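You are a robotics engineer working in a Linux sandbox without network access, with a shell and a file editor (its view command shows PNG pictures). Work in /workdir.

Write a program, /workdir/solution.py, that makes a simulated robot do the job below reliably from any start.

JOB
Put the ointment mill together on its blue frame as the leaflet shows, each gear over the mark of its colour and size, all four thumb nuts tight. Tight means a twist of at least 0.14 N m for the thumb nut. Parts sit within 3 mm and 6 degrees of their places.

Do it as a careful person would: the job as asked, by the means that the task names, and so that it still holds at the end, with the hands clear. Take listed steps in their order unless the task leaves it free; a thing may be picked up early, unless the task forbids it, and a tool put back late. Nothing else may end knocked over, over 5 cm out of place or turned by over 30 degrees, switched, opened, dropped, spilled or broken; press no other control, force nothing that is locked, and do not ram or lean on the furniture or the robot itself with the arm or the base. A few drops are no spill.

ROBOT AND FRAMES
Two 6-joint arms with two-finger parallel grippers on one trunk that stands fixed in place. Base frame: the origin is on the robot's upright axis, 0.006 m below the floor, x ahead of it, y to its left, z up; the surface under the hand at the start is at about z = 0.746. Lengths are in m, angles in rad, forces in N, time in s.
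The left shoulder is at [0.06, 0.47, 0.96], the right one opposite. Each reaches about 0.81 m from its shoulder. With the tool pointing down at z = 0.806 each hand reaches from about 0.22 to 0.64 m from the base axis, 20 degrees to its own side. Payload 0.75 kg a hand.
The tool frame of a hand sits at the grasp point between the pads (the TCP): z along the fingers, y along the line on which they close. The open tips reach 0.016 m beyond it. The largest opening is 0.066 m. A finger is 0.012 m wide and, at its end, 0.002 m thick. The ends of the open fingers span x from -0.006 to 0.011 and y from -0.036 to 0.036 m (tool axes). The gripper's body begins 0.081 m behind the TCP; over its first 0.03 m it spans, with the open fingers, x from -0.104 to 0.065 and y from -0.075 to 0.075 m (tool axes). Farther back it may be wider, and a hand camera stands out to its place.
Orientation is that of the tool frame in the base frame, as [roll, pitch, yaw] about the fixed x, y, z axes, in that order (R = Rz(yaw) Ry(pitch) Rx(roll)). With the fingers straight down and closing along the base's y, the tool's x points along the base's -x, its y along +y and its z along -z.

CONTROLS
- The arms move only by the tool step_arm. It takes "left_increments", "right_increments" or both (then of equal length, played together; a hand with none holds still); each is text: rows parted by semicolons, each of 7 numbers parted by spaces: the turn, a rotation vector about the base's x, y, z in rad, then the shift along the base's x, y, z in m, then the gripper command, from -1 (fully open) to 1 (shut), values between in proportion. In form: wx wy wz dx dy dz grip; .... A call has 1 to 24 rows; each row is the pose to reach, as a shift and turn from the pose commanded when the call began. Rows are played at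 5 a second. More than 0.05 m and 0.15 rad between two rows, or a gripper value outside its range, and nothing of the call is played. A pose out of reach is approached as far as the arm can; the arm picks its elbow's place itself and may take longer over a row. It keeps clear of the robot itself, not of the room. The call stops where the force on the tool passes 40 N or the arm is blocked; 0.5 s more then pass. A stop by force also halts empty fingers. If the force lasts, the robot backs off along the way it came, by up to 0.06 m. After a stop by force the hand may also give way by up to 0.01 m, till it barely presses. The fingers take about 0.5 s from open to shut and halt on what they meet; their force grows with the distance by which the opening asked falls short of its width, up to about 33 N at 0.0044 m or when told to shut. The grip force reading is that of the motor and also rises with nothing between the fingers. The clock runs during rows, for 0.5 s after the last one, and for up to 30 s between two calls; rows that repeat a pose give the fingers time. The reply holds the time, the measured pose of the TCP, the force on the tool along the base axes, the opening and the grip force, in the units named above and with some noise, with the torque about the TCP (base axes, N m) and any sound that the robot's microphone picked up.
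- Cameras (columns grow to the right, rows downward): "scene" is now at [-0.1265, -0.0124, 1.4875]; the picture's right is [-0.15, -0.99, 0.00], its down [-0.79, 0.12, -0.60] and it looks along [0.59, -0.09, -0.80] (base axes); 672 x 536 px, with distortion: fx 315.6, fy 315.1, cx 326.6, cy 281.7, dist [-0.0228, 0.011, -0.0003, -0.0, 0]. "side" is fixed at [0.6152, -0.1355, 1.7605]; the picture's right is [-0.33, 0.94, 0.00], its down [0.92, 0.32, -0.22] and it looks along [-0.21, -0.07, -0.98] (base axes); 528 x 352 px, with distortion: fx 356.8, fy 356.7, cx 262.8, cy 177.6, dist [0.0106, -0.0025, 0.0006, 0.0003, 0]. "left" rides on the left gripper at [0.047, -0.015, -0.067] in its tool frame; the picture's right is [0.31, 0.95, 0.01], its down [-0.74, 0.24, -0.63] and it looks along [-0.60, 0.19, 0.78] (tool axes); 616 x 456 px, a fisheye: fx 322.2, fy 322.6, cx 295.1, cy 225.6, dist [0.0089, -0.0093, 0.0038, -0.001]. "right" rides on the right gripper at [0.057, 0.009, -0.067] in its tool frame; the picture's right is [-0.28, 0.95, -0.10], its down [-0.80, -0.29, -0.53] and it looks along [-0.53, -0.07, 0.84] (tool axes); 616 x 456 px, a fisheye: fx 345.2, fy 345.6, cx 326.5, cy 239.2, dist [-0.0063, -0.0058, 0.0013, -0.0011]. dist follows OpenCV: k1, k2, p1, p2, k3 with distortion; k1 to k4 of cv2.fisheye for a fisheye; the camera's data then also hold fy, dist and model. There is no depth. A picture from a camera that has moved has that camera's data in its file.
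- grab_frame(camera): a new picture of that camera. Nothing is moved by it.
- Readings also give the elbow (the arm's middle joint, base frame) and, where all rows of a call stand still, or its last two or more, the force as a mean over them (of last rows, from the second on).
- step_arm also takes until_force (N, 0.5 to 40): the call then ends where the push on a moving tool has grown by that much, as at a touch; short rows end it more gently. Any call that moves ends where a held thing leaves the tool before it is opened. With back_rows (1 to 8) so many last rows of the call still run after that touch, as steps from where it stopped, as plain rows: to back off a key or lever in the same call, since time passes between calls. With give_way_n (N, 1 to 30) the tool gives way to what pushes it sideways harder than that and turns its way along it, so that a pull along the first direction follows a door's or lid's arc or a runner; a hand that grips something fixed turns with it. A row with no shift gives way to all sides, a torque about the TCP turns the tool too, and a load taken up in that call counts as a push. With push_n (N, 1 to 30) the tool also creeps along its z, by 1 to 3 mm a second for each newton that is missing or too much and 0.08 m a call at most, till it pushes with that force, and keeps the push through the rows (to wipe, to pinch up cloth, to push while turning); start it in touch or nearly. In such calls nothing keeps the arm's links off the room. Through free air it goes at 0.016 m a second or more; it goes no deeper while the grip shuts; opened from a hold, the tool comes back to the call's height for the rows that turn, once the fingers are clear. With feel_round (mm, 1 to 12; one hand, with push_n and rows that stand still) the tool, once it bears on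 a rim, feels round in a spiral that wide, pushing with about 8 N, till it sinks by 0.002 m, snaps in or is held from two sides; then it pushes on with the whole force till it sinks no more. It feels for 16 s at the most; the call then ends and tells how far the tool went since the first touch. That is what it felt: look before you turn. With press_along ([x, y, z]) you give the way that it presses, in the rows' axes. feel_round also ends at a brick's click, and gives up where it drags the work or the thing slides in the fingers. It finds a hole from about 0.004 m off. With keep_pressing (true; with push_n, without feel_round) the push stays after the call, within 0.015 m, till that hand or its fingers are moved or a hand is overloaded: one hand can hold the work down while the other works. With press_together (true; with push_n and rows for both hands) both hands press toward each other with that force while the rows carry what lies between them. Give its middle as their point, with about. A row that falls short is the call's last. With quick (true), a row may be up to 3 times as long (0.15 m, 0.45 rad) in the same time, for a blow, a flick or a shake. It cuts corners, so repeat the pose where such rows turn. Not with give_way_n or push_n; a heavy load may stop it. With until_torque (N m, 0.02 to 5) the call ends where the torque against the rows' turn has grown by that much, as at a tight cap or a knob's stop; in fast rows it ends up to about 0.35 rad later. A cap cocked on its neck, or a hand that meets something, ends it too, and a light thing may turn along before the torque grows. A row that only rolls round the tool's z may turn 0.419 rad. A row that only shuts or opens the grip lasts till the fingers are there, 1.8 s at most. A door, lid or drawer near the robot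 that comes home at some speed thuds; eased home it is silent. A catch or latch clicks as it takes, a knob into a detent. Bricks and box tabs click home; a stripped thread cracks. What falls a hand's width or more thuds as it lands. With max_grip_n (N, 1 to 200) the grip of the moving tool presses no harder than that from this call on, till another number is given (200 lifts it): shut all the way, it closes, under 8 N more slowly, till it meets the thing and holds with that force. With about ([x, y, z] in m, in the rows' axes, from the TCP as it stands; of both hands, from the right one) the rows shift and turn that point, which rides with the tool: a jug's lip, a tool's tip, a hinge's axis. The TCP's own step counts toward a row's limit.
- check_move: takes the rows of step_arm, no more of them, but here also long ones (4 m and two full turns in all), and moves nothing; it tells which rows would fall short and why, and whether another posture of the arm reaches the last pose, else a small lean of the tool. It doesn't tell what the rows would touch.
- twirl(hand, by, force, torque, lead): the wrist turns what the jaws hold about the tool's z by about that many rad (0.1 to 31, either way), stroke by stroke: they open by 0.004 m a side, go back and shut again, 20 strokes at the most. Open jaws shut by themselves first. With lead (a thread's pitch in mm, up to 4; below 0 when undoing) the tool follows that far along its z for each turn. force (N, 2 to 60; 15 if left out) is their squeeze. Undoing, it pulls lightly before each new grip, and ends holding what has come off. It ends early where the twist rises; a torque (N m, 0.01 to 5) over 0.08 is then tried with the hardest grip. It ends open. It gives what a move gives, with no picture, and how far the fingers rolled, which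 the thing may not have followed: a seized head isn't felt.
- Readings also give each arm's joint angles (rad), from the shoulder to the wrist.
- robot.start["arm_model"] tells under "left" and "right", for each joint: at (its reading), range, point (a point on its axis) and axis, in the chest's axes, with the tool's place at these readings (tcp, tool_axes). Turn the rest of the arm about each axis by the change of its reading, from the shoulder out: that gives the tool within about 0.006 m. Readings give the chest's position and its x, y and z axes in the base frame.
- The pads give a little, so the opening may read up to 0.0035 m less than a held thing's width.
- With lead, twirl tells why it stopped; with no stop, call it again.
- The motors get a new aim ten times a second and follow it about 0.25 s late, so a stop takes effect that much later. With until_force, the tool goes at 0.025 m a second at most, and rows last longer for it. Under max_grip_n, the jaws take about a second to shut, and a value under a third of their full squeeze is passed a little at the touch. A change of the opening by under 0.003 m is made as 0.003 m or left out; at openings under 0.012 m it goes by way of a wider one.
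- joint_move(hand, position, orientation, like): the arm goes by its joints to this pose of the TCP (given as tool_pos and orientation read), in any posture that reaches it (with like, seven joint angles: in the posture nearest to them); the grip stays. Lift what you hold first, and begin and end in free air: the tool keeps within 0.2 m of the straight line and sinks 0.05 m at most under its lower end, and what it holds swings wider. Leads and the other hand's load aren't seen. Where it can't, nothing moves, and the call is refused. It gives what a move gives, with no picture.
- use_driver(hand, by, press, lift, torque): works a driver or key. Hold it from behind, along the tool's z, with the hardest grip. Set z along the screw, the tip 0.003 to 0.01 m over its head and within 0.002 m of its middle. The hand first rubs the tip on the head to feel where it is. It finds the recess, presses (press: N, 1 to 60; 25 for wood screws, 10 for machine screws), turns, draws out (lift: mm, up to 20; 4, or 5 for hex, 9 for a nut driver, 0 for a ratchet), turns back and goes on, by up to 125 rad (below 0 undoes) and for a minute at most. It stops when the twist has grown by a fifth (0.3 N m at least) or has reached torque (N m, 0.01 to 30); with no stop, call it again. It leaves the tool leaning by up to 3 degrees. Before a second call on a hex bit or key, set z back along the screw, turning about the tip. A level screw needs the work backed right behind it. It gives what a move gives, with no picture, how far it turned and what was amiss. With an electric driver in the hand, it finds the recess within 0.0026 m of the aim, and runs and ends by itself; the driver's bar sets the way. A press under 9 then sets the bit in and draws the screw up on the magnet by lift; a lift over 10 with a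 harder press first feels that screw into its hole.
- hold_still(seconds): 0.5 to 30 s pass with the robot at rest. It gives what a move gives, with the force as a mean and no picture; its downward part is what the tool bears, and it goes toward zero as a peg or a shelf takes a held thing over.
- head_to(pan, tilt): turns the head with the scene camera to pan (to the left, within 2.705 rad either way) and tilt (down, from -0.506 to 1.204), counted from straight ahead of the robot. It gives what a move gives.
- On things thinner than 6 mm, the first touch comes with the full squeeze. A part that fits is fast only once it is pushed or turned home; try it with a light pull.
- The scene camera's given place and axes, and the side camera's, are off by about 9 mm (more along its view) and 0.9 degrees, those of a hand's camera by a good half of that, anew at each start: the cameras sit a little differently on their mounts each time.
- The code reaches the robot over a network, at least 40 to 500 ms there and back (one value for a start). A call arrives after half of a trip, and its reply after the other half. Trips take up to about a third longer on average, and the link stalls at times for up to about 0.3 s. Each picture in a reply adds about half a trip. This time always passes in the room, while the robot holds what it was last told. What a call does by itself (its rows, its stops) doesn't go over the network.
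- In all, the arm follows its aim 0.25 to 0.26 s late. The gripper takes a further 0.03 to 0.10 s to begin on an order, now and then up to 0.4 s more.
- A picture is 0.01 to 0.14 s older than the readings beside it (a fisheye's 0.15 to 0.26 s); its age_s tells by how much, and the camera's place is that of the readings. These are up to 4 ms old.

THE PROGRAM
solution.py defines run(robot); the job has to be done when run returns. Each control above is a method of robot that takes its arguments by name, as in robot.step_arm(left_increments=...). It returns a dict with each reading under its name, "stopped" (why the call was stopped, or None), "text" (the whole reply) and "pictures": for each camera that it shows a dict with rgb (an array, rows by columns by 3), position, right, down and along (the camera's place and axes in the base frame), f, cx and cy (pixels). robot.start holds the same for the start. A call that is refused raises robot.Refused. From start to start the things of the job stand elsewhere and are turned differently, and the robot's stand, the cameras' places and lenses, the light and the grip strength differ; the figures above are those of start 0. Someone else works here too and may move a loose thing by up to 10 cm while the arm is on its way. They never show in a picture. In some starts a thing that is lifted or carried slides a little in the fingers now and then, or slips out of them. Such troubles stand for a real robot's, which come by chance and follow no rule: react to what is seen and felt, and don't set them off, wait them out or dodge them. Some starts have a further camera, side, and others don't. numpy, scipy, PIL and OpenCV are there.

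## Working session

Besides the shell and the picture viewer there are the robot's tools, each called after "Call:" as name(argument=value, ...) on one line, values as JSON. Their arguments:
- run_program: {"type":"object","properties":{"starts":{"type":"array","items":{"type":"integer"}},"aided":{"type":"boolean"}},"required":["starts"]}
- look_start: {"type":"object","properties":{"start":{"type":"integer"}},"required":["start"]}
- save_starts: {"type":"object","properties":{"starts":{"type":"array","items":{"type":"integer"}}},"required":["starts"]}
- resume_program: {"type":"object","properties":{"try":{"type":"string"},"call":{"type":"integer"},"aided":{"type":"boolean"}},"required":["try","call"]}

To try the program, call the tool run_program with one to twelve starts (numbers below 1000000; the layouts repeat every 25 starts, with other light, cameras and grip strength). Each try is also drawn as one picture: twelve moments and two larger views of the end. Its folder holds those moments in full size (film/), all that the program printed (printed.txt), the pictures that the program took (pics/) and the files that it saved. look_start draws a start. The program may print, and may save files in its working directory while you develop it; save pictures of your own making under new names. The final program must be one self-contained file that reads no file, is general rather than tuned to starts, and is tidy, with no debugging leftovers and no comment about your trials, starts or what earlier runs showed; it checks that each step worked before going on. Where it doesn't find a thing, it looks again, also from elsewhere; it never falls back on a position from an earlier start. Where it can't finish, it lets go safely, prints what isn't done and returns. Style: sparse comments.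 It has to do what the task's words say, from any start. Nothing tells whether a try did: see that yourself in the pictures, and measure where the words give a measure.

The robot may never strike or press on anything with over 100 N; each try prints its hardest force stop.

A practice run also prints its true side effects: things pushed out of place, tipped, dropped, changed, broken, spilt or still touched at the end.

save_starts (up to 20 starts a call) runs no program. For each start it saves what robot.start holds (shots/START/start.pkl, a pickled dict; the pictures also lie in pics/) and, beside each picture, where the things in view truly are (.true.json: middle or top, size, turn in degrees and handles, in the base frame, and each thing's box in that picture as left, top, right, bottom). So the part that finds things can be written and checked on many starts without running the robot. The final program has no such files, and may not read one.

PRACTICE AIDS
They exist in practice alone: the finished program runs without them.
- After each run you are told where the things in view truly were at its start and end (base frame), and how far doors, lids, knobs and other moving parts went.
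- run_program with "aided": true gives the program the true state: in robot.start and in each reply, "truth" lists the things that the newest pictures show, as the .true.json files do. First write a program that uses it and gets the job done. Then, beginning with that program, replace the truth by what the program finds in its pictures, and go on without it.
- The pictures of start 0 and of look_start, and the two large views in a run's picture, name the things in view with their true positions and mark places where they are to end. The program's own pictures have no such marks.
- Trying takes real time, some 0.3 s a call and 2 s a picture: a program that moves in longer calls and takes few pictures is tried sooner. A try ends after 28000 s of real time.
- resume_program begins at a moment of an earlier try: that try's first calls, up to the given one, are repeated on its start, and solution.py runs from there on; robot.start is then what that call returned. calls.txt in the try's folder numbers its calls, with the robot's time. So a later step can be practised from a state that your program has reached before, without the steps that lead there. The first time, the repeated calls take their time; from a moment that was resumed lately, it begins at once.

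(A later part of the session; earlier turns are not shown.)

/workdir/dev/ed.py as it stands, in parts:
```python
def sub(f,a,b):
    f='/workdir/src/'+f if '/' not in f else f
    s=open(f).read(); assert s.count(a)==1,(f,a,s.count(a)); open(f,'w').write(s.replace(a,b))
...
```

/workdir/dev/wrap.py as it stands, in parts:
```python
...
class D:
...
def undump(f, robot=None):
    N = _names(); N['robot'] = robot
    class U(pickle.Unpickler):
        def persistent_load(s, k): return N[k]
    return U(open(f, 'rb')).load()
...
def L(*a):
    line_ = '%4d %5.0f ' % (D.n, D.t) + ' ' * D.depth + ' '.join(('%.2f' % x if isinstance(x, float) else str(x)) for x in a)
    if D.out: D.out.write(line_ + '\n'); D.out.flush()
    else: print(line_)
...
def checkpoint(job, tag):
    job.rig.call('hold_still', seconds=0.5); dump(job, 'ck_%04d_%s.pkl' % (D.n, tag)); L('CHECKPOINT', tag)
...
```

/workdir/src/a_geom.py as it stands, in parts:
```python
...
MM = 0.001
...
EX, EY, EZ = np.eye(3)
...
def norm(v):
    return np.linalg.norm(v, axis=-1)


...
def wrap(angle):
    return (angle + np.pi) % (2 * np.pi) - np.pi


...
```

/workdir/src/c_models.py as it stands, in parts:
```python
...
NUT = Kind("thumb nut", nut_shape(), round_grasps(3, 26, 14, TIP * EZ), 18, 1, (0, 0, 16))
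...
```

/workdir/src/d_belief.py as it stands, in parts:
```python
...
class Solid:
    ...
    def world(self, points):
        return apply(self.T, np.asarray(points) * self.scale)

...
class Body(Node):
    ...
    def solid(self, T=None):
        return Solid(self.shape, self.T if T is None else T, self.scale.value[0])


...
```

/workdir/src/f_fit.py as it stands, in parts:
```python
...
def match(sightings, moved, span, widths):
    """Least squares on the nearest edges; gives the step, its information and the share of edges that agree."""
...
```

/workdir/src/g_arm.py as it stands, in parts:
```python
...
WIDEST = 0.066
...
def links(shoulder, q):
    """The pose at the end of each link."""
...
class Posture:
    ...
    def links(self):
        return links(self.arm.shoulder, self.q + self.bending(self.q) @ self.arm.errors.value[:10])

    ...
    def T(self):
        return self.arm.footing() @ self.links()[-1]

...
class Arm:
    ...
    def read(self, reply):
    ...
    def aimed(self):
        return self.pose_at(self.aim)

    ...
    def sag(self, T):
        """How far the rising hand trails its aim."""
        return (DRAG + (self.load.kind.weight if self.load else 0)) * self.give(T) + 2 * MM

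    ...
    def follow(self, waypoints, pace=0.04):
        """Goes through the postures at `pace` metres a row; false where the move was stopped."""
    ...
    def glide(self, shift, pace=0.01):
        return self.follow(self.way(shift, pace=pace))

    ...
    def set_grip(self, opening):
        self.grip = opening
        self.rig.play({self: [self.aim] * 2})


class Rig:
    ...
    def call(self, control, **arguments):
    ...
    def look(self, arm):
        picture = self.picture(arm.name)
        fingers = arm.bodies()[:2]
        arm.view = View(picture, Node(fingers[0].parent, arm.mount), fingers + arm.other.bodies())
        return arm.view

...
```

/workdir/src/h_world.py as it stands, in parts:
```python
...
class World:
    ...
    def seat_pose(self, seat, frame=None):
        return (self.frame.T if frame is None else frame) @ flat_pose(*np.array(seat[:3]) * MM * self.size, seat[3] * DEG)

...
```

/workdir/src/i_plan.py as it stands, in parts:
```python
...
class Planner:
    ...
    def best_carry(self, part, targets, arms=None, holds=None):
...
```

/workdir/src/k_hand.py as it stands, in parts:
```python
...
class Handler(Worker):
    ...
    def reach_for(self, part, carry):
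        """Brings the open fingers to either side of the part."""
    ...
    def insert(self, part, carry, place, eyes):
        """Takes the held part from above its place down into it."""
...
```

```bash
cd /workdir && cat dev/wrap.py dev/s1.py dev/mk.sh dev/lg.sh dev/mv.sh dev/env.py dev/ed.py dev/mont.py dev/fake.py; du -sh runs; df -h /workdir | tail -1
```

```text
# ======== development wrapper: logging, overlays, checkpoints
import pickle, time, os, re, io, traceback, functools
np.set_printoptions(precision=1, suppress=True, linewidth=220)
_G = globals()
class D:
    n = 0; t = 0.0; depth = 0; truth = {}; job = None; out = None; pending = []; live = False; shares = []
def _names():
    N = {k: v for k, v in _G.items() if isinstance(v, (Shape, Kind)) or (isinstance(v, type) and v.__module__ == Shape.__module__)}
    N.update({k + '.shape': v.shape for k, v in list(N.items()) if isinstance(v, Kind)}); N.update({'F%d' % k: v for k, v in FINGERS.items()})
    return N
def dump(obj, f):
    ids = {id(v): k for k, v in _names().items()}
    class P(pickle.Pickler):
        def persistent_id(s, o): return 'robot' if isinstance(o, Proxy) else ids.get(id(o))
    with open(f, 'wb') as h: P(h).dump(obj)
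def undump(f, robot=None):
    N = _names(); N['robot'] = robot
    class U(pickle.Unpickler):
        def persistent_load(s, k): return N[k]
    return U(open(f, 'rb')).load()
_vi = View.__init__
def _vinit(s, picture, camera, blockers=()):
    _vi(s, picture, camera, blockers); s.meta = {k: v for k, v in picture.items() if k != 'rgb'}
    if D.live: D.pending.append(s)
def _vset(s, d):
    _vi(s, dict(d['meta'], rgb=cv2.imread(d['meta']['file'])[:, :, ::-1]), Node(None, d['T'])); s.__dict__.update(d)
def _vcopy(s):
    v = object.__new__(View); v.__dict__.update(s.__dict__); return v
View.__init__ = _vinit; View.__setstate__ = _vset; View.__copy__ = _vcopy
View.__getstate__ = lambda s: {k: getattr(s, k) for k in ('meta', 'camera', 'blockers', 'T')}
def L(*a):
    line_ = '%4d %5.0f ' % (D.n, D.t) + ' ' * D.depth + ' '.join(('%.2f' % x if isinstance(x, float) else str(x)) for x in a)
    if D.out: D.out.write(line_ + '\n'); D.out.flush()
    else: print(line_)
class Proxy:
    def __init__(s, r): s.r = r; s.start = r.start; s.Refused = r.Refused
    def __getattr__(s, name):
        def f(**kw):
            D.n += 1; rep = getattr(s.r, name)(**kw); D.t = rep.get('time_s', D.t)
            if rep.get('stopped') or name in ('twirl',): L('!!', name, rep.get('stopped'), rep['text'][:300].split('time_s')[0].replace('\n', ' '))
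            if name == 'grab_frame':
                p = rep['pictures'][kw['camera']]; p['file'] = os.path.abspath('raw/%04d_%s.png' % (D.n, kw['camera']))
                cv2.imwrite(p['file'], np.ascontiguousarray(p['rgb'][:, :, ::-1])); D.truth = rep.get('truth', [])
            else:
                D.calls.write('%d %s %s\n' % (D.n, name, ' '.join('%s %s F%s o%.1f' % (h[0], np.array(rep[h + '_tool_pos']) * 1e3, np.array(rep[h + '_wrist_force']), rep[h + '_opening'] * 1e3) for h in HANDS if h + '_increments' in kw or kw.get('hand') == h) + ' '.join(' d%s' % (np.array(v.split(';')[-1].split(), float) * 1e3) for k, v in kw.items() if 'incr' in k))); D.calls.flush()
            return rep
        return f
def draw(v, bodies, sc=1.5):
    v.refresh(); al = list(bodies) + v.blockers
    im = cv2.resize(v.rgb[:, :, ::-1], None, fx=sc, fy=sc, interpolation=cv2.INTER_CUBIC); im = (255 * (im / 255.) ** 0.75).astype(np.uint8)
    for b in list(bodies) + v.blockers[:2]:
        col = (0, 255, 0) if any(a.load is b for a in D.job.arms) else (255, 0, 255)
        for p in v.project(v.edges(b.solid(), [o.solid() for o in al if o is not b])[0]):
            cv2.circle(im, tuple(np.rint(((p + .5) * sc - .5) * 8).astype(int).tolist()), 6, col, -1, cv2.LINE_AA, 3)
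    return im[::-1, ::-1].copy() if v.fisheye else im
def flush():
    for v in D.pending:
        if D.job.world.frame: cv2.imwrite(v.meta['file'].replace('raw/', 'ov/').replace('.png', '.jpg'), draw(v, D.job.world.bodies))
    D.pending = []
def told(x):
    if isinstance(x, Carry): return '<%s c%.1f lean%.0f drop%.0f>' % (x.arm.name, x.cost, np.arccos(-x.grasp.R[2, 2]) / DEG, x.drop * 1e3)
    if isinstance(x, (Arm, Body, Kind)): return x.name
    if isinstance(x, np.ndarray) and x.shape == (4, 4): return '%s@%.0f' % (x[:3, 3] * 1e3, yaw_of(x) / DEG)
    if isinstance(x, (float, np.floating)): return '%.4f' % x
    if isinstance(x, (bool, np.bool_, int, str, Exception)) or x is None: return str(x)
    if isinstance(x, (list, tuple)) and len(x) < 5: return '(' + ','.join(told(y) for y in x) + ')'
    return '.'
def trace(cls, name, enter=True, after=None, save=False, ov=False):
    if not hasattr(cls, name): return
    f = getattr(cls, name)
    def g(s, *a, **k):
        if enter: L(name, *[told(x) for x in a])
        if save and D.live: dump((D.job, a, k), 'st/%04d_%s.pkl' % (D.n, name))
        ctx = after(s, *a, **k) if after else None
        if ctx: next(ctx)
        D.depth += 1; t = time.process_time()
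        try: r = f(s, *a, **k)
        except Trouble as e:
            if not hasattr(e, 'told'): L('TROUBLE', name, e); e.told = 1
            raise
        finally:
            D.depth -= 1
            if ov and D.live: flush()
        if ctx: L('=' + name, *ctx.send(r))
        if time.process_time() - t > 6 and cls in (Planner, World): L('slow', name, time.process_time() - t)
        return r
    setattr(cls, name, g)
def mmdeg(e): return np.r_[e[:3] * 1e3, e[3:] / DEG]
def true_of(part):
    C = [o for o in D.truth if o['name'].endswith(part.name)]
    if not C: return ''
    m = part.solid().middle; o = min(C, key=lambda o: norm(m - o['centre'])); return 'vs truth %s yaw %.0f/%.0f tilt %.0f/%s' % ((m - o['centre']) * 1e3, yaw_of(part.T) / DEG, o['yaw'], tilt_of(part.T) / DEG, o['tilt'])
def a_settle(s, rider, target, *a, **k):
    n = D.n; r = yield; yield r, D.n - n, mmdeg(gap(rider.T, target)), 'lead', (s.aimed - s.hand.T)[:3, 3] * 1e3
def a_track(s, part, views, *a, **k):
    T = inv(views[0].camera.T) @ part.T; D.shares = []; r = yield; C = views[0].camera.T
    yield part.name, float(r), D.shares, 'moved', mmdeg(gap(part.T, C @ T)), true_of(part)
def a_mill(s, views, *a, **k):
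    F = s.world.frame; T = [inv(v.camera.T) @ F.T @ pose((0, .03, .08)) for v in views]; D.shares = []; r = yield
    yield r, D.shares, *[mmdeg(gap(F.T @ pose((0, .03, .08)), v.camera.T @ t)) for v, t in zip(views, T)], true_of(F)
def a_sink(s, arm, part, target, *a, **k):
    n = D.n; r = yield; yield D.n - n, mmdeg(gap(part.T, target)), 'lead', (arm.aimed - arm.hand.T)[:3, 3] * 1e3, 'F', arm.force
def a_ret(s, *a, **k):
    r = yield; yield [told(x) for x in a[:1]] + [told(r)]
def a_travel(s, arm, goal):
    r = yield; yield arm.name, told(goal), mmdeg(gap(arm.hand.T, goal))
def a_grip(s, opening):
    r = yield; yield s.name, opening * 1e3, s.opening * 1e3
def a_find(s, kind, *a, **k):
    r = yield; yield [kind.name] + [true_of(p) or told(p.T) for p in r]
_fit, _ps = fit, paint_share
def fit(*a, **k):
    r = _fit(*a, **k); D.shares.append('%.2f/%d' % r); return r
def paint_share(*a, **k):
    r = _ps(*a, **k); D.shares.append('p%.2f' % r); return r
_mf = Handler.misfit
def _misfit(part, target):
    r = _mf(part, target); L('misfit', part.name, float(r), mmdeg(gap(inv(target) @ part.T, np.eye(4)))); return r
Handler.misfit = staticmethod(_misfit)
trace(Arm, 'settle', False, a_settle); trace(Arm, 'set_grip', False, a_grip); trace(World, 'track', False, a_track, save=True); trace(World, 'find', False, a_find, save=True)
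trace(Worker, 'follow_mill', False, a_mill, save=True); trace(Worker, 'travel', False, a_travel); trace(Handler, 'sink', False, a_sink)
trace(Worker, 'calibrate', save=True); trace(Worker, 'follow_load', False, ov=True)
for n_ in ('best_carry', 'ferry', 'vantage', 'frame_track'): trace(Planner, n_, False, a_ret, save=True)
for n_ in 'survey search_table reach_for pick insert jiggle release set_down fit_in slide put_aside bring_rollers return_cradle bring_frame install recover tighten shift_cradle relocate inspect'.split(): trace(Assembly, n_, ov=True)
trace(Assembly, 'sight', False, ov=True)
def checkpoint(job, tag):
    job.rig.call('hold_still', seconds=0.5); dump(job, 'ck_%04d_%s.pkl' % (D.n, tag)); L('CHECKPOINT', tag)
_run = _G.get('run')
def run(robot):
    for d in ('raw', 'ov', 'st'): os.makedirs(d, exist_ok=True)
    D.out, D.calls, D.live = open('log.txt', 'w'), open('moves.txt', 'w'), True; D.truth = robot.start.get('truth', [])
    D.start = int(re.findall(r'start(\d+)', os.getcwd())[-1]); t0 = time.time()
    try: scenario(Proxy(robot))
    except Exception: s = traceback.format_exc(); L(s); print(s[-90:])
    try: flush(); dump(D.job, 'end.pkl')
    except Exception: pass
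    print('calls', D.n, 'wall', round(time.time() - t0), 'cpu', round(time.process_time()))
def scenario(robot):
    D.job = job = Assembly(robot)
    job.survey(); checkpoint(job, 'survey')
    job.persist(job.bring_rollers, tries=3); job.persist(job.bring_frame, tries=3); checkpoint(job, 'frame')
    for i, (kind, seat) in enumerate(STEPS[:10]):
        part = job.persist(job.install, kind, seat, tries=2); checkpoint(job, 'step%d' % i)
    job.tighten(part)
#!/bin/sh
cd /workdir; cat src/*.py dev/wrap.py dev/$1.py > solution.py; python3 -m pyflakes solution.py 2>/dev/null | head; python3 -m py_compile solution.py
#!/bin/sh
# lg.sh RUN from to : log lines between call numbers
awk -v a=${2:-58} -v b=${3:-99999} '$1 ~ /^[0-9]+$/ && $1>=a && $1<=b' /workdir/runs/$1/log.txt | sed 's/  */ /g; s/\[ /[/g; s/ \]/]/g' | cut -c1-${4:-170}
#!/bin/sh
awk -v a=${2:-58} -v b=${3:-99999} '$1>=a && $1<=b && $2!="hold_still"' /workdir/runs/$1/moves.txt | sed 's/  */ /g; s/\[ /[/g; s/ \]/]/g; s/step_arm//'
import os; os.environ['OMP_NUM_THREADS']=os.environ['OPENBLAS_NUM_THREADS']='1'
exec(open('/workdir/dev/off.py').read()); exec(compile(open('/workdir/dev/wrap.py').read(),'/workdir/dev/wrap.py','exec'))
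def ld(pat):
    r=undump(sorted(glob.glob('/workdir/runs/'+pat))[0]); D.job=r[0] if isinstance(r,tuple) else r; return r
def sub(f,a,b):
    f='/workdir/src/'+f if '/' not in f else f
    s=open(f).read(); assert s.count(a)==1,(f,a,s.count(a)); open(f,'w').write(s.replace(a,b))
def redef(f,name,new):
    """replace a function or method by name"""
    import ast
    f='/workdir/src/'+f; s=open(f).read(); N=[n for n in ast.walk(ast.parse(s)) if isinstance(n,ast.FunctionDef) and n.name==name]; assert len(N)==1,(f,name,len(N))
    n=N[0]; L=s.split('\n'); a=min([n.lineno]+[d.lineno for d in n.decorator_list])-1
    L[a:n.end_lineno+(not new)]=new.strip('\n').split('\n') if new else []; open(f,'w').write('\n'.join(L))
import sys,pickle,glob,cv2,numpy as np
def load(f):
    if f.endswith('.pkl'): return pickle.load(open(f,'rb'))['rgb'][:,:,::-1].copy()
    return cv2.imread(f)
def mont(ims,out,cols=2,scale=1.0,rot=False,labels=None):
    L=[]
    for i,im in enumerate(ims):
        lab=labels[i] if labels else (im.split('/')[-1] if isinstance(im,str) else str(i))
        if isinstance(im,str): im=load(im)
        if rot: im=im[::-1,::-1]
        im=cv2.resize(im,None,fx=scale,fy=scale,interpolation=cv2.INTER_CUBIC if scale>=1 else cv2.INTER_AREA)
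        cv2.putText(im,lab,(3,14),0,0.5,(0,255,255),1); L.append(im)
    h=max(i.shape[0] for i in L);w=max(i.shape[1] for i in L);rows=-(-len(L)//cols)
    W=np.zeros((rows*h,cols*w,3),np.uint8)
    for i,im in enumerate(L): W[(i//cols)*h:(i//cols)*h+im.shape[0],(i%cols)*w:(i%cols)*w+im.shape[1]]=im
    cv2.imwrite(out,W)
if __name__=='__main__':
    a=sys.argv; mont(a[4:],'/workdir/tmp/m.png',int(a[1]),float(a[2]),a[3]=='r')
# offline dry run of the planning with true poses and an ideal robot (no pictures)
exec(open('/workdir/dev/env.py').read())
KN={'mill frame':FRAME,'drive roller':DRIVE,'feed roller':FEED,'outlet roller':OUTLET,'clamp bar':BAR,'gear guard':GUARD,'hopper':HOPPER,'outlet chute':CHUTE,'catch pot':POT,'thumb nut':NUT}
class Fake:
    class Refused(Exception): pass
    def __init__(s,n): s.start=pickle.load(open(f'/workdir/shots/{n}/start.pkl','rb')); s.r=dict(s.start,stopped=None,text='',left_wrist_force=[0,0,0],right_wrist_force=[0,0,0])
    def step_arm(s,**k):
        D.n+=1
        for h in HANDS:
            if h+'_increments' in k:
                R=np.array([r.split() for r in k[h+'_increments'].split(';')],float); r=R[-1]; D.t+=.2*len(R)+.7
                d=np.diff(np.vstack([np.zeros(7),R]),axis=0); assert norm(d[:,3:6]).max()<.05 and len(R)<=24 and abs(r[6])<=1
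                s.r[h+'_tool_pos']=s.r[h+'_tool_pos']+r[3:6]; s.r[h+'_orientation']=(Rotation.from_rotvec(r[:3])*Rotation.from_euler('xyz',s.r[h+'_orientation'])).as_euler('xyz')
                s.r[h+'_opening']=.033*(1-r[6]) if r[6]<1 else s.r[h+'_opening']-.01*(getattr(s,'g',0)<1); s.g=r[6]
        return s.r
    def hold_still(s,**k): return s.r
    head_to=hold_still
def fake(n,dx=0,dy=0):
    robot=Fake(n); D.job=job=Assembly(robot); w=job.world; T=things(n); f=[o for o in T if o['name']=='mill frame'][0]; D.n=D.t=0
    w.scale.value=np.array([sum(f['size'])/.576*.994]); w.table.offset.value=pose((.45,0,f['foot_top_z'][0]))
    for o in T:
        if o['name'] in KN:
            k=KN[o['name']]; P=shifted(truthT(o,w.size),(dx,dy,0))
            if k not in ROLLERS: P[2,3]=w.height
            if k is FRAME: w.frame=Part(k,w,P)
            else: w.parts.append(Part(k,w,P))
    pic=robot.start['pictures']; w.bound(View(pic['scene'],Node(None,shifted(camera_pose(pic['scene']),(dx,dy,0)))))
    for a in job.arms: a.view=View(pic[a.name],Node(a.hand,a.mount))
    job.rig.look=lambda a:a.view; job.sight=lambda *a:None; job.follow_mill=job.follow_load=lambda *a:True; job.check_grip=lambda *a:None; w.track=lambda *a:1
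    def sink(arm,part,target,floor,e=0): arm.glide((target-part.T)[:3,3]+EZ*max(floor,0)); return max(floor,0)
    job.sink=sink
    for a in job.arms: job.park(a)
    return job
if __name__=='__main__':
    for n in eval(sys.argv[1]):
        if len(sys.argv)<3: D.out=open('/workdir/tmp/fake%d.txt'%n,'w')
        t=time.time(); job=fake(n); bad=[]
        try:
            print(n,[len(job.plan.tour(a,job.world.frame.T[:3,3]+EZ*.04,6)) for a in job.arms],end=' '); tr,bl=job.plan.frame_track(); print(told(tr[-1]),[b.name for b in bl],end=' ')
            job.bring_rollers(); job.bring_frame(); print(told(job.world.frame.T),gap(job.world.cradle.T,job.world.cradle_home)[:2]*1e3,end=" ")
            for k,seat in STEPS:
                try: job.install(k,seat)
                except Trouble as e:
                    bad.append(str(e)); p=job.world.loose(k)[0]; p.hang(job.world.frame,job.world.seat_pose(seat)); p.seat=seat
                    for a in job.arms: a.load=None
        except Trouble as e: bad.append(str(e))
        print(bad,'sim',round(D.t),'cpu',round(time.time()-t),flush=True)
1.1G	runs
/dev/vda        252G  2.6G   79G   4% /
```

```bash
cd /workdir && python3 - <<'E'
import sys; sys.path.insert(0,'dev')
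from ed import *
sub('/workdir/dev/wrap.py',"rep['text'][:300].split('time_s')[0].replace('\\n', ' '))","' '.join(l for l in rep['text'].split('\\n') if not re.match(r'(left|right|chest|head|time_s)[_ :]', l))[:400])")
s=open('dev/wrap.py').read()
s+='''def resume(robot, pat):
    import glob
    f = sorted(glob.glob('/workdir/runs/' + pat))[0]; D.job = job = undump(f, robot); D.n = int(re.findall(r'ck_(\\d+)', f)[0]); return job
'''
open('dev/wrap.py','w').write(s)
E
dev/lg.sh 013_start14 855 | head -40; grep -n "twirl" runs/013_start14/calls.txt; sed -n 853,858p runs/013_start14/calls.txt | cut -c1-200; ls runs/013_start14 | head -40
```

```text
 855 1100 CHECKPOINT step9
 855 1100 tighten thumb nut
 855 1100 =best_carry thumb nut <right c0.0 lean0 drop0>
 855 1100 reach_for thumb nut <right c0.0 lean0 drop0>
 856 1105 =travel left [330. 450. 1060.]@0 [2.5 -3.7 -5.1 0.5 0.5 0.2]
 857 1108 =travel right [405.6 -75.3 941.5]@84 [0.2 -3.8 9.6 -1.6 0.9 -1.2]
 859 1109 =track thumb nut 0.75 ['0.83/62', 'p1.00'] moved [-0.5 1.2 0.5 -0.3 0.4 0.] vs truth [-1.9 1. 1.3] yaw 128/-82 tilt 0/0
 861 1112 =settle True 2 [-0.4 -0.1 -1.5 -0.1 0.1 0.1] lead [-4.1 1.1 0.5]
 863 1113 =track thumb nut 0.69 ['0.76/63', 'p0.97'] moved [-0.2 0.3 0.2 -0. 0.1 0.] vs truth [-2.1 1.2 1.5] yaw 128/-82 tilt 0/0
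 865 1115 =settle True 2 [-0.3 -0.3 -0.7 -0.1 0.1 0.1] lead [-4.2 1.2 0.7]
 867 1117 =settle False 2 [0.4 0.6 -0.1 0.1 -0.2 -0.3] lead [-4.9 0.7 -0.2]
 871 1120 =settle False 4 [-0.1 0. -0.2 -0.3 0.2 0.2] lead [-2.1 2. 5.6]
 872 1161 !! twirl the arm has no room for the strokes 
 875 1224 !! twirl None 
 878 1275 !! twirl the arm has no room for the strokes 
872:872 1161.4 s twirl
875:875 1224.3 s twirl
878:878 1275.0 s twirl
853 1098.0 s grab_frame
854 1098.3 s grab_frame
855 1100.2 s hold_still
856 1104.7 s step_arm
857 1107.6 s step_arm
858 1108.8 s hold_still
calls.txt
ck_0058_survey.pkl
ck_0141_frame.pkl
ck_0202_step0.pkl
ck_0250_step1.pkl
ck_0311_step2.pkl
ck_0363_step3.pkl
ck_0419_step4.pkl
ck_0477_step5.pkl
ck_0599_step6.pkl
ck_0667_step7.pkl
ck_0717_step8.pkl
ck_0855_step9.pkl
end.pkl
film
film.png
log.txt
moves.txt
ov
pics
printed.txt
raw
solution.py
st
```

```bash
cd /workdir && cat > dev/s2.py <<'E'
def nutz(job, arm, nut):
    job.rig.look(arm); C = [o for o in D.truth if o['name'].endswith('thumb nut')]; m = nut.solid().middle
    o = min(C, key=lambda o: norm(m - o['centre'])); L('NUT', {k: v for k, v in o.items() if k not in ('box',)}, 'q', arm.q.round(2).tolist(), 'hand', arm.hand.T[:3, 3] * 1e3)
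def scenario(robot):
    job = resume(robot, '013_start14/ck_0855*'); nut = [p for p in job.world.parts if p.kind is NUT and p.seat][0]
    carry = job.plan.best_carry(nut, [nut.T], holds=[grasp for grasp in NUT.grasps if grasp.R[2, 2] < -0.999]); arm = carry.arm
    job.reach_for(nut, carry); checkpoint(job, 'atnut'); nutz(job, arm, nut)
    for by in (3.0, 6.0, 6.0):
        r = job.rig.call("twirl", hand=arm.name, by=by, force=15, torque=0.2, lead=1.0); print(r['text']) if by == 3 else None
        nutz(job, arm, nut)
E
dev/mk.sh s2
```

```text
(no output)
```

Call:
resume_program(try="013_start14", call=855, aided=true)

```text
start 14: the program ran to its end; ended at 1210 s after 23 calls; force stops 2, the hardest at 40 N; side effects: the hand isn't clear of om frame; picture: runs/014_start14/film.png
truly, at the start (base frame, m): mill frame middle [0.516, -0.033, 0.809], turned -108.0 degrees; drive roller middle [0.621, 0.218, 0.782], turned -86.0 degrees; feed roller middle [0.497, 0.217, 0.782], turned -86.0 degrees; outlet roller middle [0.56, 0.207, 0.784], turned -86.0 degrees; clamp bar middle [0.519, -0.182, 0.753], turned -96.0 degrees; gear guard middle [0.53, -0.301, 0.803], turned -93.0 degrees; clamp bar middle [0.548, -0.24, 0.753], turned -96.0 degrees; gear guard middle [0.501, -0.369, 0.803], turned 79.0 degrees; hopper middle [0.309, -0.268, 0.764], turned -69.0 degrees; outlet chute middle [0.358, -0.158, 0.779], turned -8.0 degrees; catch pot middle [0.326, 0.034, 0.759], turned -137.0 degrees; thumb nut middle [0.327, 0.244, 0.751], turned -134.0 degrees; thumb nut middle [0.428, 0.306, 0.751], turned 150.0 degrees; thumb nut middle [0.305, 0.176, 0.751], turned -156.0 degrees; thumb nut middle [0.362, 0.173, 0.751], turned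 146.0 degrees; epidermis block middle [0.361, -0.383, 0.752], turned -150.0 degrees
truly, at the end (base frame, m): mill frame middle [0.309, -0.011, 0.809], turned -91.0 degrees; drive roller middle [0.339, -0.012, 0.828], turned -91.0 degrees; feed roller middle [0.376, -0.004, 0.828], turned -91.0 degrees; outlet roller middle [0.302, -0.019, 0.83], turned -91.0 degrees; clamp bar middle [0.339, -0.072, 0.864], turned -91.0 degrees; gear guard middle [0.337, -0.098, 0.815], turned -91.0 degrees; clamp bar middle [0.342, 0.05, 0.864], turned -91.0 degrees; gear guard middle [0.342, 0.075, 0.815], turned 89.0 degrees; hopper middle [0.309, -0.268, 0.764], turned -69.0 degrees; outlet chute middle [0.261, -0.009, 0.791], turned -92.0 degrees; catch pot middle [0.222, -0.008, 0.771], turned -29.0 degrees; thumb nut middle [0.327, 0.244, 0.751], turned -134.0 degrees; thumb nut middle [0.407, -0.075, 0.879], turned -95.0 degrees; thumb nut middle [0.305, 0.176, 0.751], turned -156.0 degrees; thumb nut middle [0.362, 0.173, 0.751], turned 146.0 degrees; epidermis block middle [0.361, -0.383, 0.752], turned -150.0 degrees
time_s: 1135.8
left_tool_pos: [0.3301, 0.4452, 1.0553]
left_orientation: [-3.107, -0.037, 3.114]
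left_wrist_force: [8.9, -1.0, 3.2]
left_mean force: [8.68, -1.16, 2.41]
left_ft_torque: [-0.08, -0.26, 0.05]
left_opening: 0.0387
left_finger_force: 0.0
left_joint angles: [0.065, -0.267, 0.0, 1.873, 0.037, 1.573, 0.037]
left_elbow: [0.038, 0.471, 1.265]
right_tool_pos: [0.4042, -0.0712, 0.8901]
right_orientation: [-3.138, -0.037, 1.733]
right_wrist_force: [4.0, 4.9, -0.3]
right_mean force: [5.19, 5.52, -0.31]
right_ft_torque: [0.14, 0.04, -0.01]
right_opening: 0.0397
right_finger_force: 0.0
right_joint angles: [0.846, 0.661, 0.0, 1.147, 0.033, 1.314, 2.246]
right_elbow: [0.2129, -0.2972, 1.1602]
chest position: [-0.0, -0.0, 0.9599]
chest axes: [[1.0, 0.0, 0.0], [0.0, 1.0, 0.0], [0.0, 0.0, 1.0]]
head pan, tilt: [-0.099, 0.93]
stops so far: 2, the hardest at 40 N
fingers rolled: 3.002
strokes: 3
calls 878 wall 117 cpu 3
```

```bash
cd /workdir && dev/lg.sh 014_start14 872 9999 600; cat runs/014_start14/calls.txt | tail -12; dev/mv.sh 014_start14 868
```

```text
 872 1137 NUT {'name': 'thumb nut', 'centre': [0.407, -0.075, 0.88], 'size': [0.026, 0.025, 0.016], 'yaw': 107.0, 'tilt': 0, 'foot_top_z': [0.872, 0.888]} q [0.85, 0.86, 0.95, 0.03, 1.31, 2.25] hand [404.8 -73.5 888.6]
 873 1202 !! twirl the force on the tool changed by as much as was asked; the commanded pose is now the measured one stops so far: 2, the hardest at 40 N stopped: the force on the tool changed by as much as was asked; the commanded pose is now the measured one fingers rolled: 3.508 strokes: 3
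 875 1203 NUT {'name': 'thumb nut', 'centre': [0.407, -0.075, 0.879], 'size': [0.026, 0.025, 0.016], 'yaw': -95.0, 'tilt': 0, 'foot_top_z': [0.871, 0.887]} q [0.84, 0.84, 0.9, 0.04, 1.38, 2.83] hand [404.6 -74.4 909.]
 876 1209 !! twirl the jaws are shut, and hold nothing stops so far: 2, the hardest at 40 N fingers rolled: 0.0 strokes: 0 stopped: the jaws are shut, and hold nothing
 878 1210 NUT {'name': 'thumb nut', 'centre': [0.407, -0.075, 0.879], 'size': [0.026, 0.025, 0.016], 'yaw': -95.0, 'tilt': 0, 'foot_top_z': [0.871, 0.887]} q [0.84, 0.84, 0.9, 0.04, 1.39, 2.83] hand [404.7 -75.6 908.7]
867 1116.9 s step_arm
868 1118.1 s hold_still
869 1118.3 s grab_frame
870 1135.8 s twirl
871 1137.0 s hold_still
872 1137.2 s grab_frame
873 1201.9 s twirl
874 1203.1 s hold_still
875 1203.3 s grab_frame
876 1208.7 s twirl
877 1209.9 s hold_still
878 1210.1 s grab_frame
870 twirl r [404.2 -71.2 890.1] F[4. 4.9 -0.3] o39.7
873 twirl r [403.9 -72.1 910.9] F[2.7 4.5 2.2] o66.0
876 twirl r [404. -73.3 910.2] F[-4.9 -5.7 -2.9] o0.0
```

```bash
cd /workdir && python3 - <<'E'
import sys; sys.path.insert(0,'dev')
from ed import *
sub('/workdir/dev/wrap.py',"'%s %s F%s o%.1f' % (h[0], np.array(rep[h + '_tool_pos']) * 1e3, np.array(rep[h + '_wrist_force']), rep[h + '_opening'] * 1e3)","'%s %s F%s tz%.2f q6 %.2f o%.1f/%.0f' % (h[0], np.array(rep[h + '_tool_pos']) * 1e3, np.array(rep[h + '_wrist_force']), rep[h + '_ft_torque'][2], rep[h + '_joint angles'][6], rep[h + '_opening'] * 1e3, rep[h + '_finger_force'])")
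sub('/workdir/dev/wrap.py',"if rep.get('stopped') or name in ('twirl',): L('!!', name, rep.get('stopped'), ' '.join(l for l in rep['text'].split('\\n') if not re.match(r'(left|right|chest|head|time_s)[_ :]', l))[:400])",
"""extra = ' | '.join(l for l in rep.get('text', '').split('\\n') if l and not re.match(r'(left|right|chest|head|time_s|stops so far)[_ :]', l))[:300]
            if extra and name != 'grab_frame': L('!!', name, extra)""")
E
cat > dev/s2.py <<'E'
def nutz(job, arm, nut):
    job.rig.look(arm); C = [o for o in D.truth if o['name'].endswith('thumb nut')]; m = nut.solid().middle
    o = min(C, key=lambda o: norm(m - o['centre'])); L('NUT', {k: v for k, v in o.items() if k not in ('box','name','size')}, 'q', arm.q.round(2).tolist(), 'hand', arm.hand.T[:3, 3] * 1e3)
def roll(job, arm, to, pace=0.4, **opt):
    by = to - arm.aim[5]; n = int(abs(by) / pace) + 1; axis = links(arm.shoulder, arm.aim)[-1][:3, 2]
    rows = ";".join(" ".join(f"{x:.5f}" for x in np.r_[axis * by * (i + 1) / n, 0, 0, 0, 1 - 2 * arm.grip / WIDEST]) for i in range(n))
    r = job.rig.call('step_arm', **{arm.name + '_increments': rows}, **opt)
    arm.aim = arm.q if r['stopped'] else np.r_[arm.aim[:5], to]
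    return r
def scenario(robot):
    job = resume(robot, '013_start14/ck_0855*'); nut = [p for p in job.world.parts if p.kind is NUT and p.seat][0]
    carry = job.plan.best_carry(nut, [nut.T], holds=[grasp for grasp in NUT.grasps if grasp.R[2, 2] < -0.999]); arm = carry.arm
    job.reach_for(nut, carry); checkpoint(job, 'atnut'); nutz(job, arm, nut)
    for i in range(10):
        roll(job, arm, -2.9); arm.set_grip(0.0); r = roll(job, arm, 2.9, until_torque=0.2)
        job.rig.call('hold_still', seconds=0.5)
        arm.set_grip(0.038); nutz(job, arm, nut)
        if r['stopped']: break
        arm.glide(-EZ * MM)
E
dev/mk.sh s2
```

```text
(no output)
```

Call:
resume_program(try="013_start14", call=855, aided=true)

```text
start 14: the program ran to its end; ended at 1157 s after 39 calls; force stops 0; side effects: the hand isn't clear of om guard0; picture: runs/015_start14/film.png
truly, at the start (base frame, m): mill frame middle [0.516, -0.033, 0.809], turned -108.0 degrees; drive roller middle [0.621, 0.218, 0.782], turned -86.0 degrees; feed roller middle [0.497, 0.217, 0.782], turned -86.0 degrees; outlet roller middle [0.56, 0.207, 0.784], turned -86.0 degrees; clamp bar middle [0.519, -0.182, 0.753], turned -96.0 degrees; gear guard middle [0.53, -0.301, 0.803], turned -93.0 degrees; clamp bar middle [0.548, -0.24, 0.753], turned -96.0 degrees; gear guard middle [0.501, -0.369, 0.803], turned 79.0 degrees; hopper middle [0.309, -0.268, 0.764], turned -69.0 degrees; outlet chute middle [0.358, -0.158, 0.779], turned -8.0 degrees; catch pot middle [0.326, 0.034, 0.759], turned -137.0 degrees; thumb nut middle [0.327, 0.244, 0.751], turned -134.0 degrees; thumb nut middle [0.428, 0.306, 0.751], turned 150.0 degrees; thumb nut middle [0.305, 0.176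, 0.751], turned -156.0 degrees; thumb nut middle [0.362, 0.173, 0.751], turned 146.0 degrees; epidermis block middle [0.361, -0.383, 0.752], turned -150.0 degrees
truly, at the end (base frame, m): mill frame middle [0.309, -0.011, 0.809], turned -91.0 degrees; drive roller middle [0.339, -0.013, 0.828], turned -91.0 degrees; feed roller middle [0.376, -0.005, 0.828], turned -91.0 degrees; outlet roller middle [0.302, -0.019, 0.83], turned -91.0 degrees; clamp bar middle [0.338, -0.073, 0.864], turned -92.0 degrees; gear guard middle [0.337, -0.098, 0.815], turned -91.0 degrees; clamp bar middle [0.342, 0.05, 0.864], turned -91.0 degrees; gear guard middle [0.342, 0.075, 0.815], turned 89.0 degrees; hopper middle [0.309, -0.268, 0.764], turned -69.0 degrees; outlet chute middle [0.261, -0.009, 0.791], turned -92.0 degrees; catch pot middle [0.222, -0.008, 0.771], turned -29.0 degrees; thumb nut middle [0.327, 0.244, 0.751], turned -134.0 degrees; thumb nut middle [0.407, -0.075, 0.878], turned -59.0 degrees; thumb nut middle [0.305, 0.176, 0.751], turned -156.0 degrees; thumb nut middle [0.362, 0.173, 0.751], turned 146.0 degrees; epidermis block middle [0.361, -0.383, 0.752], turned -150.0 degrees
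calls 894 wall 121 cpu 2
```

```bash
cd /workdir && dev/lg.sh 015_start14 868 9999 300; dev/mv.sh 015_start14 868 | cut -c1-90
```

```text
 869 1119 =settle False 4 [-0.4 -0.3 0.6 -0.3 0.1 -0.2] lead [-1.5 1.4 4.4]
 870 1120 CHECKPOINT atnut
 871 1120 NUT {'centre': [0.407, -0.075, 0.88], 'yaw': -82.0, 'tilt': 0, 'foot_top_z': [0.872, 0.888]} q [0.85, 0.85, 0.95, 0.03, 1.32, 0.17] hand [404.6 -74.3 893.]
 873 1124 =set_grip right 0.00 23.90
 876 1130 =set_grip right 38.00 37.50
 878 1132 NUT {'centre': [0.407, -0.075, 0.879], 'yaw': -49.0, 'tilt': 0, 'foot_top_z': [0.871, 0.887]} q [0.84, 0.86, 0.97, 0.05, 1.29, 2.91] hand [405.3 -73.8 884.6]
 881 1138 =set_grip right 0.00 24.20
 884 1144 =set_grip right 38.00 37.50
 886 1145 NUT {'centre': [0.407, -0.075, 0.878], 'yaw': -13.0, 'tilt': 0, 'foot_top_z': [0.87, 0.886]} q [0.84, 0.86, 0.97, 0.06, 1.28, 2.9] hand [405.9 -73.4 883.]
 889 1152 =set_grip right 0.00 22.90
 890 1153 !! step_arm stopped in row 4 (right hand): the torque grew by the amount asked; the commanded pose is now the measured one
 892 1156 =set_grip right 38.00 38.40
 894 1157 NUT {'centre': [0.407, -0.075, 0.878], 'yaw': -59.0, 'tilt': 0, 'foot_top_z': [0.87, 0.886]} q [0.85, 0.85, 0.98, 0.03, 1.27, -1.91] hand [405.1 -74.4 880.9]
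868  r [403.3 -72.7 890.1] F[-8.7 -10.8 -1.5] tz-0.02 q6 0.17 o40.0/0 d[-1.7 3.3 0.7 0. -0
869  r [403.8 -72.1 894.3] F[-9.6 -11.8 -1.4] tz-0.05 q6 0.17 o40.0/0 d[1.4 0.2 2.3 0.7 0.
872  r [404.1 -70.6 887.3] F[7.1 7.8 -1.5] tz-0.01 q6 -2.88 o40.0/0 d[-8.2 -203.2 3040.7 0
873  r [405.2 -71.4 887.3] F[3.3 4. 0.2] tz-0.05 q6 -2.89 o23.9/33 d[0. 0. 0. 0. 0. 0. 100
874  r [405.4 -71.1 886.8] F[12.5 14. -0.3] tz0.00 q6 2.90 o23.6/33 d[15.6 386.7 -5787.1 0
876  r [404.8 -71.5 886.3] F[3.1 2.6 -3.2] tz-0.01 q6 2.91 o37.5/0 d[0. 0. 0. 0. 0. 0. -15
879  r [404.8 -71.5 886.3] F[3.7 5.3 -2.3] tz-0.03 q6 2.91 o37.5/0 d[-0. -0. -0.1 0. -0. -
880  r [403.9 -70.4 885.4] F[10.2 12.8 -1.6] tz0.04 q6 -2.88 o37.5/0 d[-15.7 -386.6 5787.1
881  r [404.9 -71.5 885.2] F[13.2 14.1 0.2] tz0.02 q6 -2.89 o24.2/33 d[0. 0. 0. 0. 0. 0. 1
882  r [405.4 -71.1 884.8] F[15. 15.9 0.4] tz0.03 q6 2.89 o23.6/33 d[15.7 386.6 -5787.1 0.
884  r [405.4 -71.2 884.7] F[7.7 9. -2.8] tz0.00 q6 2.90 o37.5/0 d[0. 0. 0. 0. 0. 0. -151.
887  r [404.8 -71.9 883.6] F[12.6 12.3 -1.1] tz0.02 q6 2.90 o37.5/0 d[-0. -0. -0.1 0. -0. 
888  r [403.1 -71.5 882.6] F[13.5 13.9 -1.2] tz0.05 q6 -2.89 o37.5/0 d[-15.8 -386.5 5787.1
889  r [403.5 -72.6 882.5] F[5.1 5.5 -0.1] tz-0.08 q6 -2.88 o22.9/33 d[0. 0. 0. 0. 0. 0. 1
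890  r [405. -71.7 882.4] F[1.3 1.9 0.2] tz-0.02 q6 -1.90 o22.3/33 d[15.8 386.5 -5787.1 0.
892  r [404.5 -72.2 882.4] F[0. -2.6 -0.8] tz0.06 q6 -1.91 o38.4/0 d[0. 0. 0. 0. 0. 0. -15
```

```bash
cd /workdir && python3 - <<'E'
s=open('dev/s2.py').read()
s=s[:s.index("    for i in range(10):")]+'''    z = job.world.seat_pose((0, 0, 124, 0))[2, 3] + 0.021
    for i in range(10):
        arm.glide(EZ * np.clip(z - arm.hand.T[2, 3] - (0.007 if i == 0 else 0), -0.002, 0.004))
        roll(job, arm, -2.9); arm.set_grip(0.0); aim = arm.aim; r = roll(job, arm, 2.9, until_torque=0.1)
        if r['stopped']: break
        arm.set_grip(0.038)
    arm.follow([np.r_[aim[:5], arm.aim[5]]]); nutz(job, arm, nut)
    arm.set_grip(0.038); roll(job, arm, -1.0); arm.set_grip(0.0); nutz(job, arm, nut)
    for i in range(24):
        roll(job, arm, arm.aim[5] + (0.02 if i < 12 else 0.06)); r = job.rig.call('hold_still', seconds=0.5); L('STEP', (arm.aim[5] + 1) * 1e3, (arm.q[5] + 1) * 1e3, r['right_ft_torque'])
        if i % 4 == 3: nutz(job, arm, nut)
'''
open('dev/s2.py','w').write(s)
E
dev/mk.sh s2
```

```text
(no output)
```

Call:
resume_program(try="013_start14", call=855, aided=true)

```text
start 14: the program ran to its end; ended at 1185 s after 81 calls; force stops 0; side effects: om nut01 is still touched; picture: runs/016_start14/film.png
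truly, at the start (base frame, m): mill frame middle [0.516, -0.033, 0.809], turned -108.0 degrees; drive roller middle [0.621, 0.218, 0.782], turned -86.0 degrees; feed roller middle [0.497, 0.217, 0.782], turned -86.0 degrees; outlet roller middle [0.56, 0.207, 0.784], turned -86.0 degrees; clamp bar middle [0.519, -0.182, 0.753], turned -96.0 degrees; gear guard middle [0.53, -0.301, 0.803], turned -93.0 degrees; clamp bar middle [0.548, -0.24, 0.753], turned -96.0 degrees; gear guard middle [0.501, -0.369, 0.803], turned 79.0 degrees; hopper middle [0.309, -0.268, 0.764], turned -69.0 degrees; outlet chute middle [0.358, -0.158, 0.779], turned -8.0 degrees; catch pot middle [0.326, 0.034, 0.759], turned -137.0 degrees; thumb nut middle [0.327, 0.244, 0.751], turned -134.0 degrees; thumb nut middle [0.428, 0.306, 0.751], turned 150.0 degrees; thumb nut middle [0.305, 0.176, 0.751], turned -156.0 degrees; thumb nut middle [0.362, 0.173, 0.751], turned 146.0 degrees; epidermis block middle [0.361, -0.383, 0.752], turned -150.0 degrees
truly, at the end (base frame, m): mill frame middle [0.308, -0.012, 0.809], turned -92.0 degrees; drive roller middle [0.339, -0.014, 0.828], turned -92.0 degrees; feed roller middle [0.376, -0.006, 0.828], turned -92.0 degrees; outlet roller middle [0.302, -0.02, 0.83], turned -92.0 degrees; clamp bar middle [0.336, -0.074, 0.864], turned -92.0 degrees; gear guard middle [0.336, -0.099, 0.815], turned -92.0 degrees; clamp bar middle [0.342, 0.048, 0.864], turned -92.0 degrees; gear guard middle [0.342, 0.074, 0.815], turned 88.0 degrees; hopper middle [0.309, -0.268, 0.764], turned -69.0 degrees; outlet chute middle [0.26, -0.01, 0.791], turned -92.0 degrees; catch pot middle [0.222, -0.008, 0.771], turned -29.0 degrees; thumb nut middle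 [0.327, 0.244, 0.751], turned -134.0 degrees; thumb nut middle [0.406, -0.076, 0.88], turned -164.0 degrees; thumb nut middle [0.305, 0.176, 0.751], turned -156.0 degrees; thumb nut middle [0.362, 0.173, 0.751], turned 146.0 degrees; epidermis block middle [0.361, -0.383, 0.752], turned -150.0 degrees
calls 936 wall 195 cpu 3
```

```bash
cd /workdir && dev/lg.sh 016_start14 868 9999 300 | grep -v set_grip; dev/mv.sh 016_start14 868 915| cut -c1-75 | grep -v "o3"
```

```text
 868 1118 =settle True 3 [-0.3 0.1 -2.1 -0.1 0.2 0.2] lead [-1.8 0.2 3.1]
 869 1119 CHECKPOINT atnut
 870 1119 NUT {'centre': [0.407, -0.075, 0.88], 'yaw': -82.0, 'tilt': 0, 'foot_top_z': [0.872, 0.888]} q [0.85, 0.85, 0.95, 0.04, 1.32, 0.16] hand [404.6 -73.9 890.]
 874 1125 !! step_arm stopped in row 5 (right hand): the torque grew by the amount asked; the commanded pose is now the measured one
 877 1128 NUT {'centre': [0.407, -0.075, 0.88], 'yaw': -104.0, 'tilt': 0, 'foot_top_z': [0.872, 0.888]} q [0.83, 0.86, 0.98, 0.05, 1.26, -1.9] hand [410.8 -76.4 880.2]
 882 1133 NUT {'centre': [0.406, -0.076, 0.88], 'yaw': -114.0, 'tilt': 0, 'foot_top_z': [0.872, 0.888]} q [0.85, 0.84, 0.99, 0.03, 1.27, -1.0] hand [404. -74.6 882.8]
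 884 1135 STEP 20.00 16.77 [0.02, -0.11, 0.04]
 886 1137 STEP 40.00 34.17 [0.0, -0.13, 0.03]
 888 1140 STEP 60.00 52.27 [0.07, -0.24, 0.03]
 890 1142 STEP 80.00 70.34 [-0.15, 0.06, 0.06]
 891 1142 NUT {'centre': [0.406, -0.076, 0.88], 'yaw': -117.0, 'tilt': 0, 'foot_top_z': [0.872, 0.888]} q [0.85, 0.85, 0.99, 0.03, 1.27, -0.93] hand [404. -74.6 882.8]
 893 1144 STEP 100.00 93.87 [-0.14, 0.09, 0.04]
 895 1146 STEP 120.00 108.20 [-0.12, 0.07, 0.03]
 897 1148 STEP 140.00 131.17 [-0.1, 0.08, 0.04]
 899 1150 STEP 160.00 154.70 [-0.12, 0.07, 0.09]
 900 1150 NUT {'centre': [0.406, -0.076, 0.88], 'yaw': -121.0, 'tilt': 0, 'foot_top_z': [0.872, 0.888]} q [0.85, 0.84, 0.99, 0.03, 1.27, -0.85] hand [404.1 -74.7 882.8]
 902 1153 STEP 180.00 169.03 [-0.04, -0.01, 0.05]
 904 1155 STEP 200.00 191.63 [0.18, -0.17, 0.05]
 906 1157 STEP 220.00 211.07 [0.19, -0.24, -0.01]
 908 1159 STEP 240.00 228.51 [0.15, -0.11, 0.05]
 909 1159 NUT {'centre': [0.406, -0.076, 0.88], 'yaw': -124.0, 'tilt': 0, 'foot_top_z': [0.872, 0.888]} q [0.85, 0.85, 0.99, 0.03, 1.27, -0.77] hand [404.1 -74.7 882.8]
 911 1161 STEP 300.00 289.16 [0.27, -0.16, -0.01]
 913 1164 STEP 360.00 353.39 [0.05, 0.05, 0.02]
 915 1166 STEP 420.00 413.20 [0.33, -0.14, -0.02]
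 917 1168 STEP 480.00 474.77 [-0.06, 0.09, 0.01]
 918 1168 NUT {'centre': [0.406, -0.076, 0.88], 'yaw': -138.0, 'tilt': 0, 'foot_top_z': [0.872, 0.888]} q [0.85, 0.84, 0.99, 0.03, 1.27, -0.53] hand [404. -74.9 882.7]
 920 1170 STEP 540.00 535.27 [0.38, -0.14, 0.02]
 922 1172 STEP 600.00 593.00 [-0.02, 0.15, 0.03]
 924 1174 STEP 660.00 661.43 [0.33, -0.13, 0.01]
 926 1176 STEP 720.00 718.71 [0.03, -0.06, 0.02]
 927 1176 NUT {'centre': [0.406, -0.076, 0.88], 'yaw': -151.0, 'tilt': 0, 'foot_top_z': [0.872, 0.888]} q [0.85, 0.85, 0.99, 0.03, 1.28, -0.28] hand [403.9 -75.1 882.8]
 929 1179 STEP 780.00 773.45 [0.32, -0.14, 0.03]
 931 1181 STEP 840.00 838.12 [0.34, -0.15, -0.02]
 933 1183 STEP 900.00 901.75 [0.31, -0.18, 0.04]
 935 1185 STEP 960.00 953.70 [0.31, -0.19, 0.05]
 936 1185 NUT {'centre': [0.406, -0.076, 0.88], 'yaw': -164.0, 'tilt': 0, 'foot_top_z': [0.872, 0.888]} q [0.85, 0.85, 0.99, 0.02, 1.28, -0.05] hand [403.6 -75.4 882.6]
868  r [403.9 -71.6 891.6] F[-4.7 -6. 0.4] tz0.00 q6 0.16 o40.0/0 d[-1.2 -0
871  r [403.7 -71.9 890.2] F[-4.8 -5.3 1.2] tz0.06 q6 0.16 o40.0/0 d[-0. -0
872  r [403.6 -72.7 881.4] F[-1. -0.7 -2.9] tz0.00 q6 -2.89 o40.0/0 d[9.5 -
873  r [403.6 -72.5 881.4] F[2.9 3.4 -0.3] tz-0.36 q6 -2.86 o24.8/32 d[0. 0
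874  r [410.6 -74.2 881.6] F[1.3 0.4 -0.4] tz-0.06 q6 -1.90 o22.0/33 d[-18.
875  r [410.5 -74.2 881.9] F[24.4 22.6 -3.9] tz0.00 q6 -1.91 o22.0/33 d[15.
880  r [403.4 -72.4 884.4] F[7.2 5.6 -4.] tz-0.04 q6 -1.00 o22.3/33 d[0. 0.
883  r [403.4 -72.4 884.4] F[7.4 5.7 -3.] tz0.07 q6 -0.99 o22.3/33 d[-0.1 1
885  r [403.4 -72.4 884.4] F[7.3 5.8 -3.8] tz0.02 q6 -0.97 o22.3/33 d[-0.1 
887  r [403.4 -72.4 884.4] F[3.8 1.7 -4.5] tz0.06 q6 -0.95 o22.3/32 d[-0.1 
889  r [403.4 -72.4 884.4] F[11.7 12.1 -2.9] tz0.07 q6 -0.93 o22.3/33 d[-0.
892  r [403.4 -72.4 884.4] F[12.5 11.2 -2.5] tz0.05 q6 -0.91 o22.3/32 d[-0.
894  r [403.4 -72.4 884.4] F[11.9 11. -2.3] tz0.06 q6 -0.90 o22.3/33 d[-0.1
896  r [403.4 -72.4 884.4] F[13.6 11.7 -2.] tz0.08 q6 -0.87 o22.3/33 d[-0.1
898  r [403.5 -72.4 884.4] F[12.4 13.6 -1.1] tz0.05 q6 -0.85 o22.3/33 d[-0.
901  r [403.5 -72.5 884.4] F[11.8 11.3 -1.1] tz0.06 q6 -0.83 o22.3/32 d[-0.
903  r [403.5 -72.5 884.4] F[7.4 4.7 -2.6] tz0.01 q6 -0.81 o22.3/33 d[-0.1 
905  r [403.5 -72.5 884.4] F[6. 5.2 -2.7] tz0.05 q6 -0.79 o22.3/33 d[-0.1 1
907  r [403.5 -72.5 884.4] F[7.6 6.1 -1.2] tz0.04 q6 -0.78 o22.3/33 d[-0.1 
910  r [403.5 -72.6 884.4] F[8.3 7.5 -2.9] tz0.00 q6 -0.71 o22.3/33 d[-0.2 
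912  r [403.6 -72.6 884.3] F[12.4 11. -0.5] tz0.02 q6 -0.65 o22.3/33 d[-0.2
914  r [403.4 -72.7 884.3] F[2.8 0.4 -4.6] tz0.02 q6 -0.59 o22.3/33 d[-0.2 
```

```bash
cd /workdir && python3 - <<'E'
s=open('dev/s2.py').read()
s=s[:s.index("    z = job.world")]+'''    spot = job.world.seat_pose((*nut.seat[:2], 124, 0))[:3, 3] + EZ * 0.022
    arm.glide(EZ * (spot[2] + arm.sag(arm.hand.T) - arm.aimed[2, 3]))
    for i in range(10):
        roll(job, arm, -2.9); L('ERR', (arm.hand.T[:3, 3] - spot) * 1e3); arm.set_grip(0.0); aim = arm.aim; r = roll(job, arm, 2.9, until_torque=0.1)
        if r['stopped']: break
        arm.set_grip(0.036); arm.glide(0.5 * (spot - arm.hand.T[:3, 3]))
    arm.follow([np.r_[aim[:5], arm.aim[5]]]); nutz(job, arm, nut)
    arm.set_grip(0.038); roll(job, arm, -1.0); arm.set_grip(0.0); nutz(job, arm, nut)
    for i in range(20):
        roll(job, arm, arm.aim[5] + (0.02 if i < 12 else 0.1)); r = job.rig.call('hold_still', seconds=0.5); L('STEP', (arm.aim[5] + 1) * 1e3, (arm.q[5] + 1) * 1e3, r['right_ft_torque'])
        if i % 4 == 3: nutz(job, arm, nut)
'''
open('dev/s2.py','w').write(s)
E
dev/mk.sh s2
```

```text
(no output)
```

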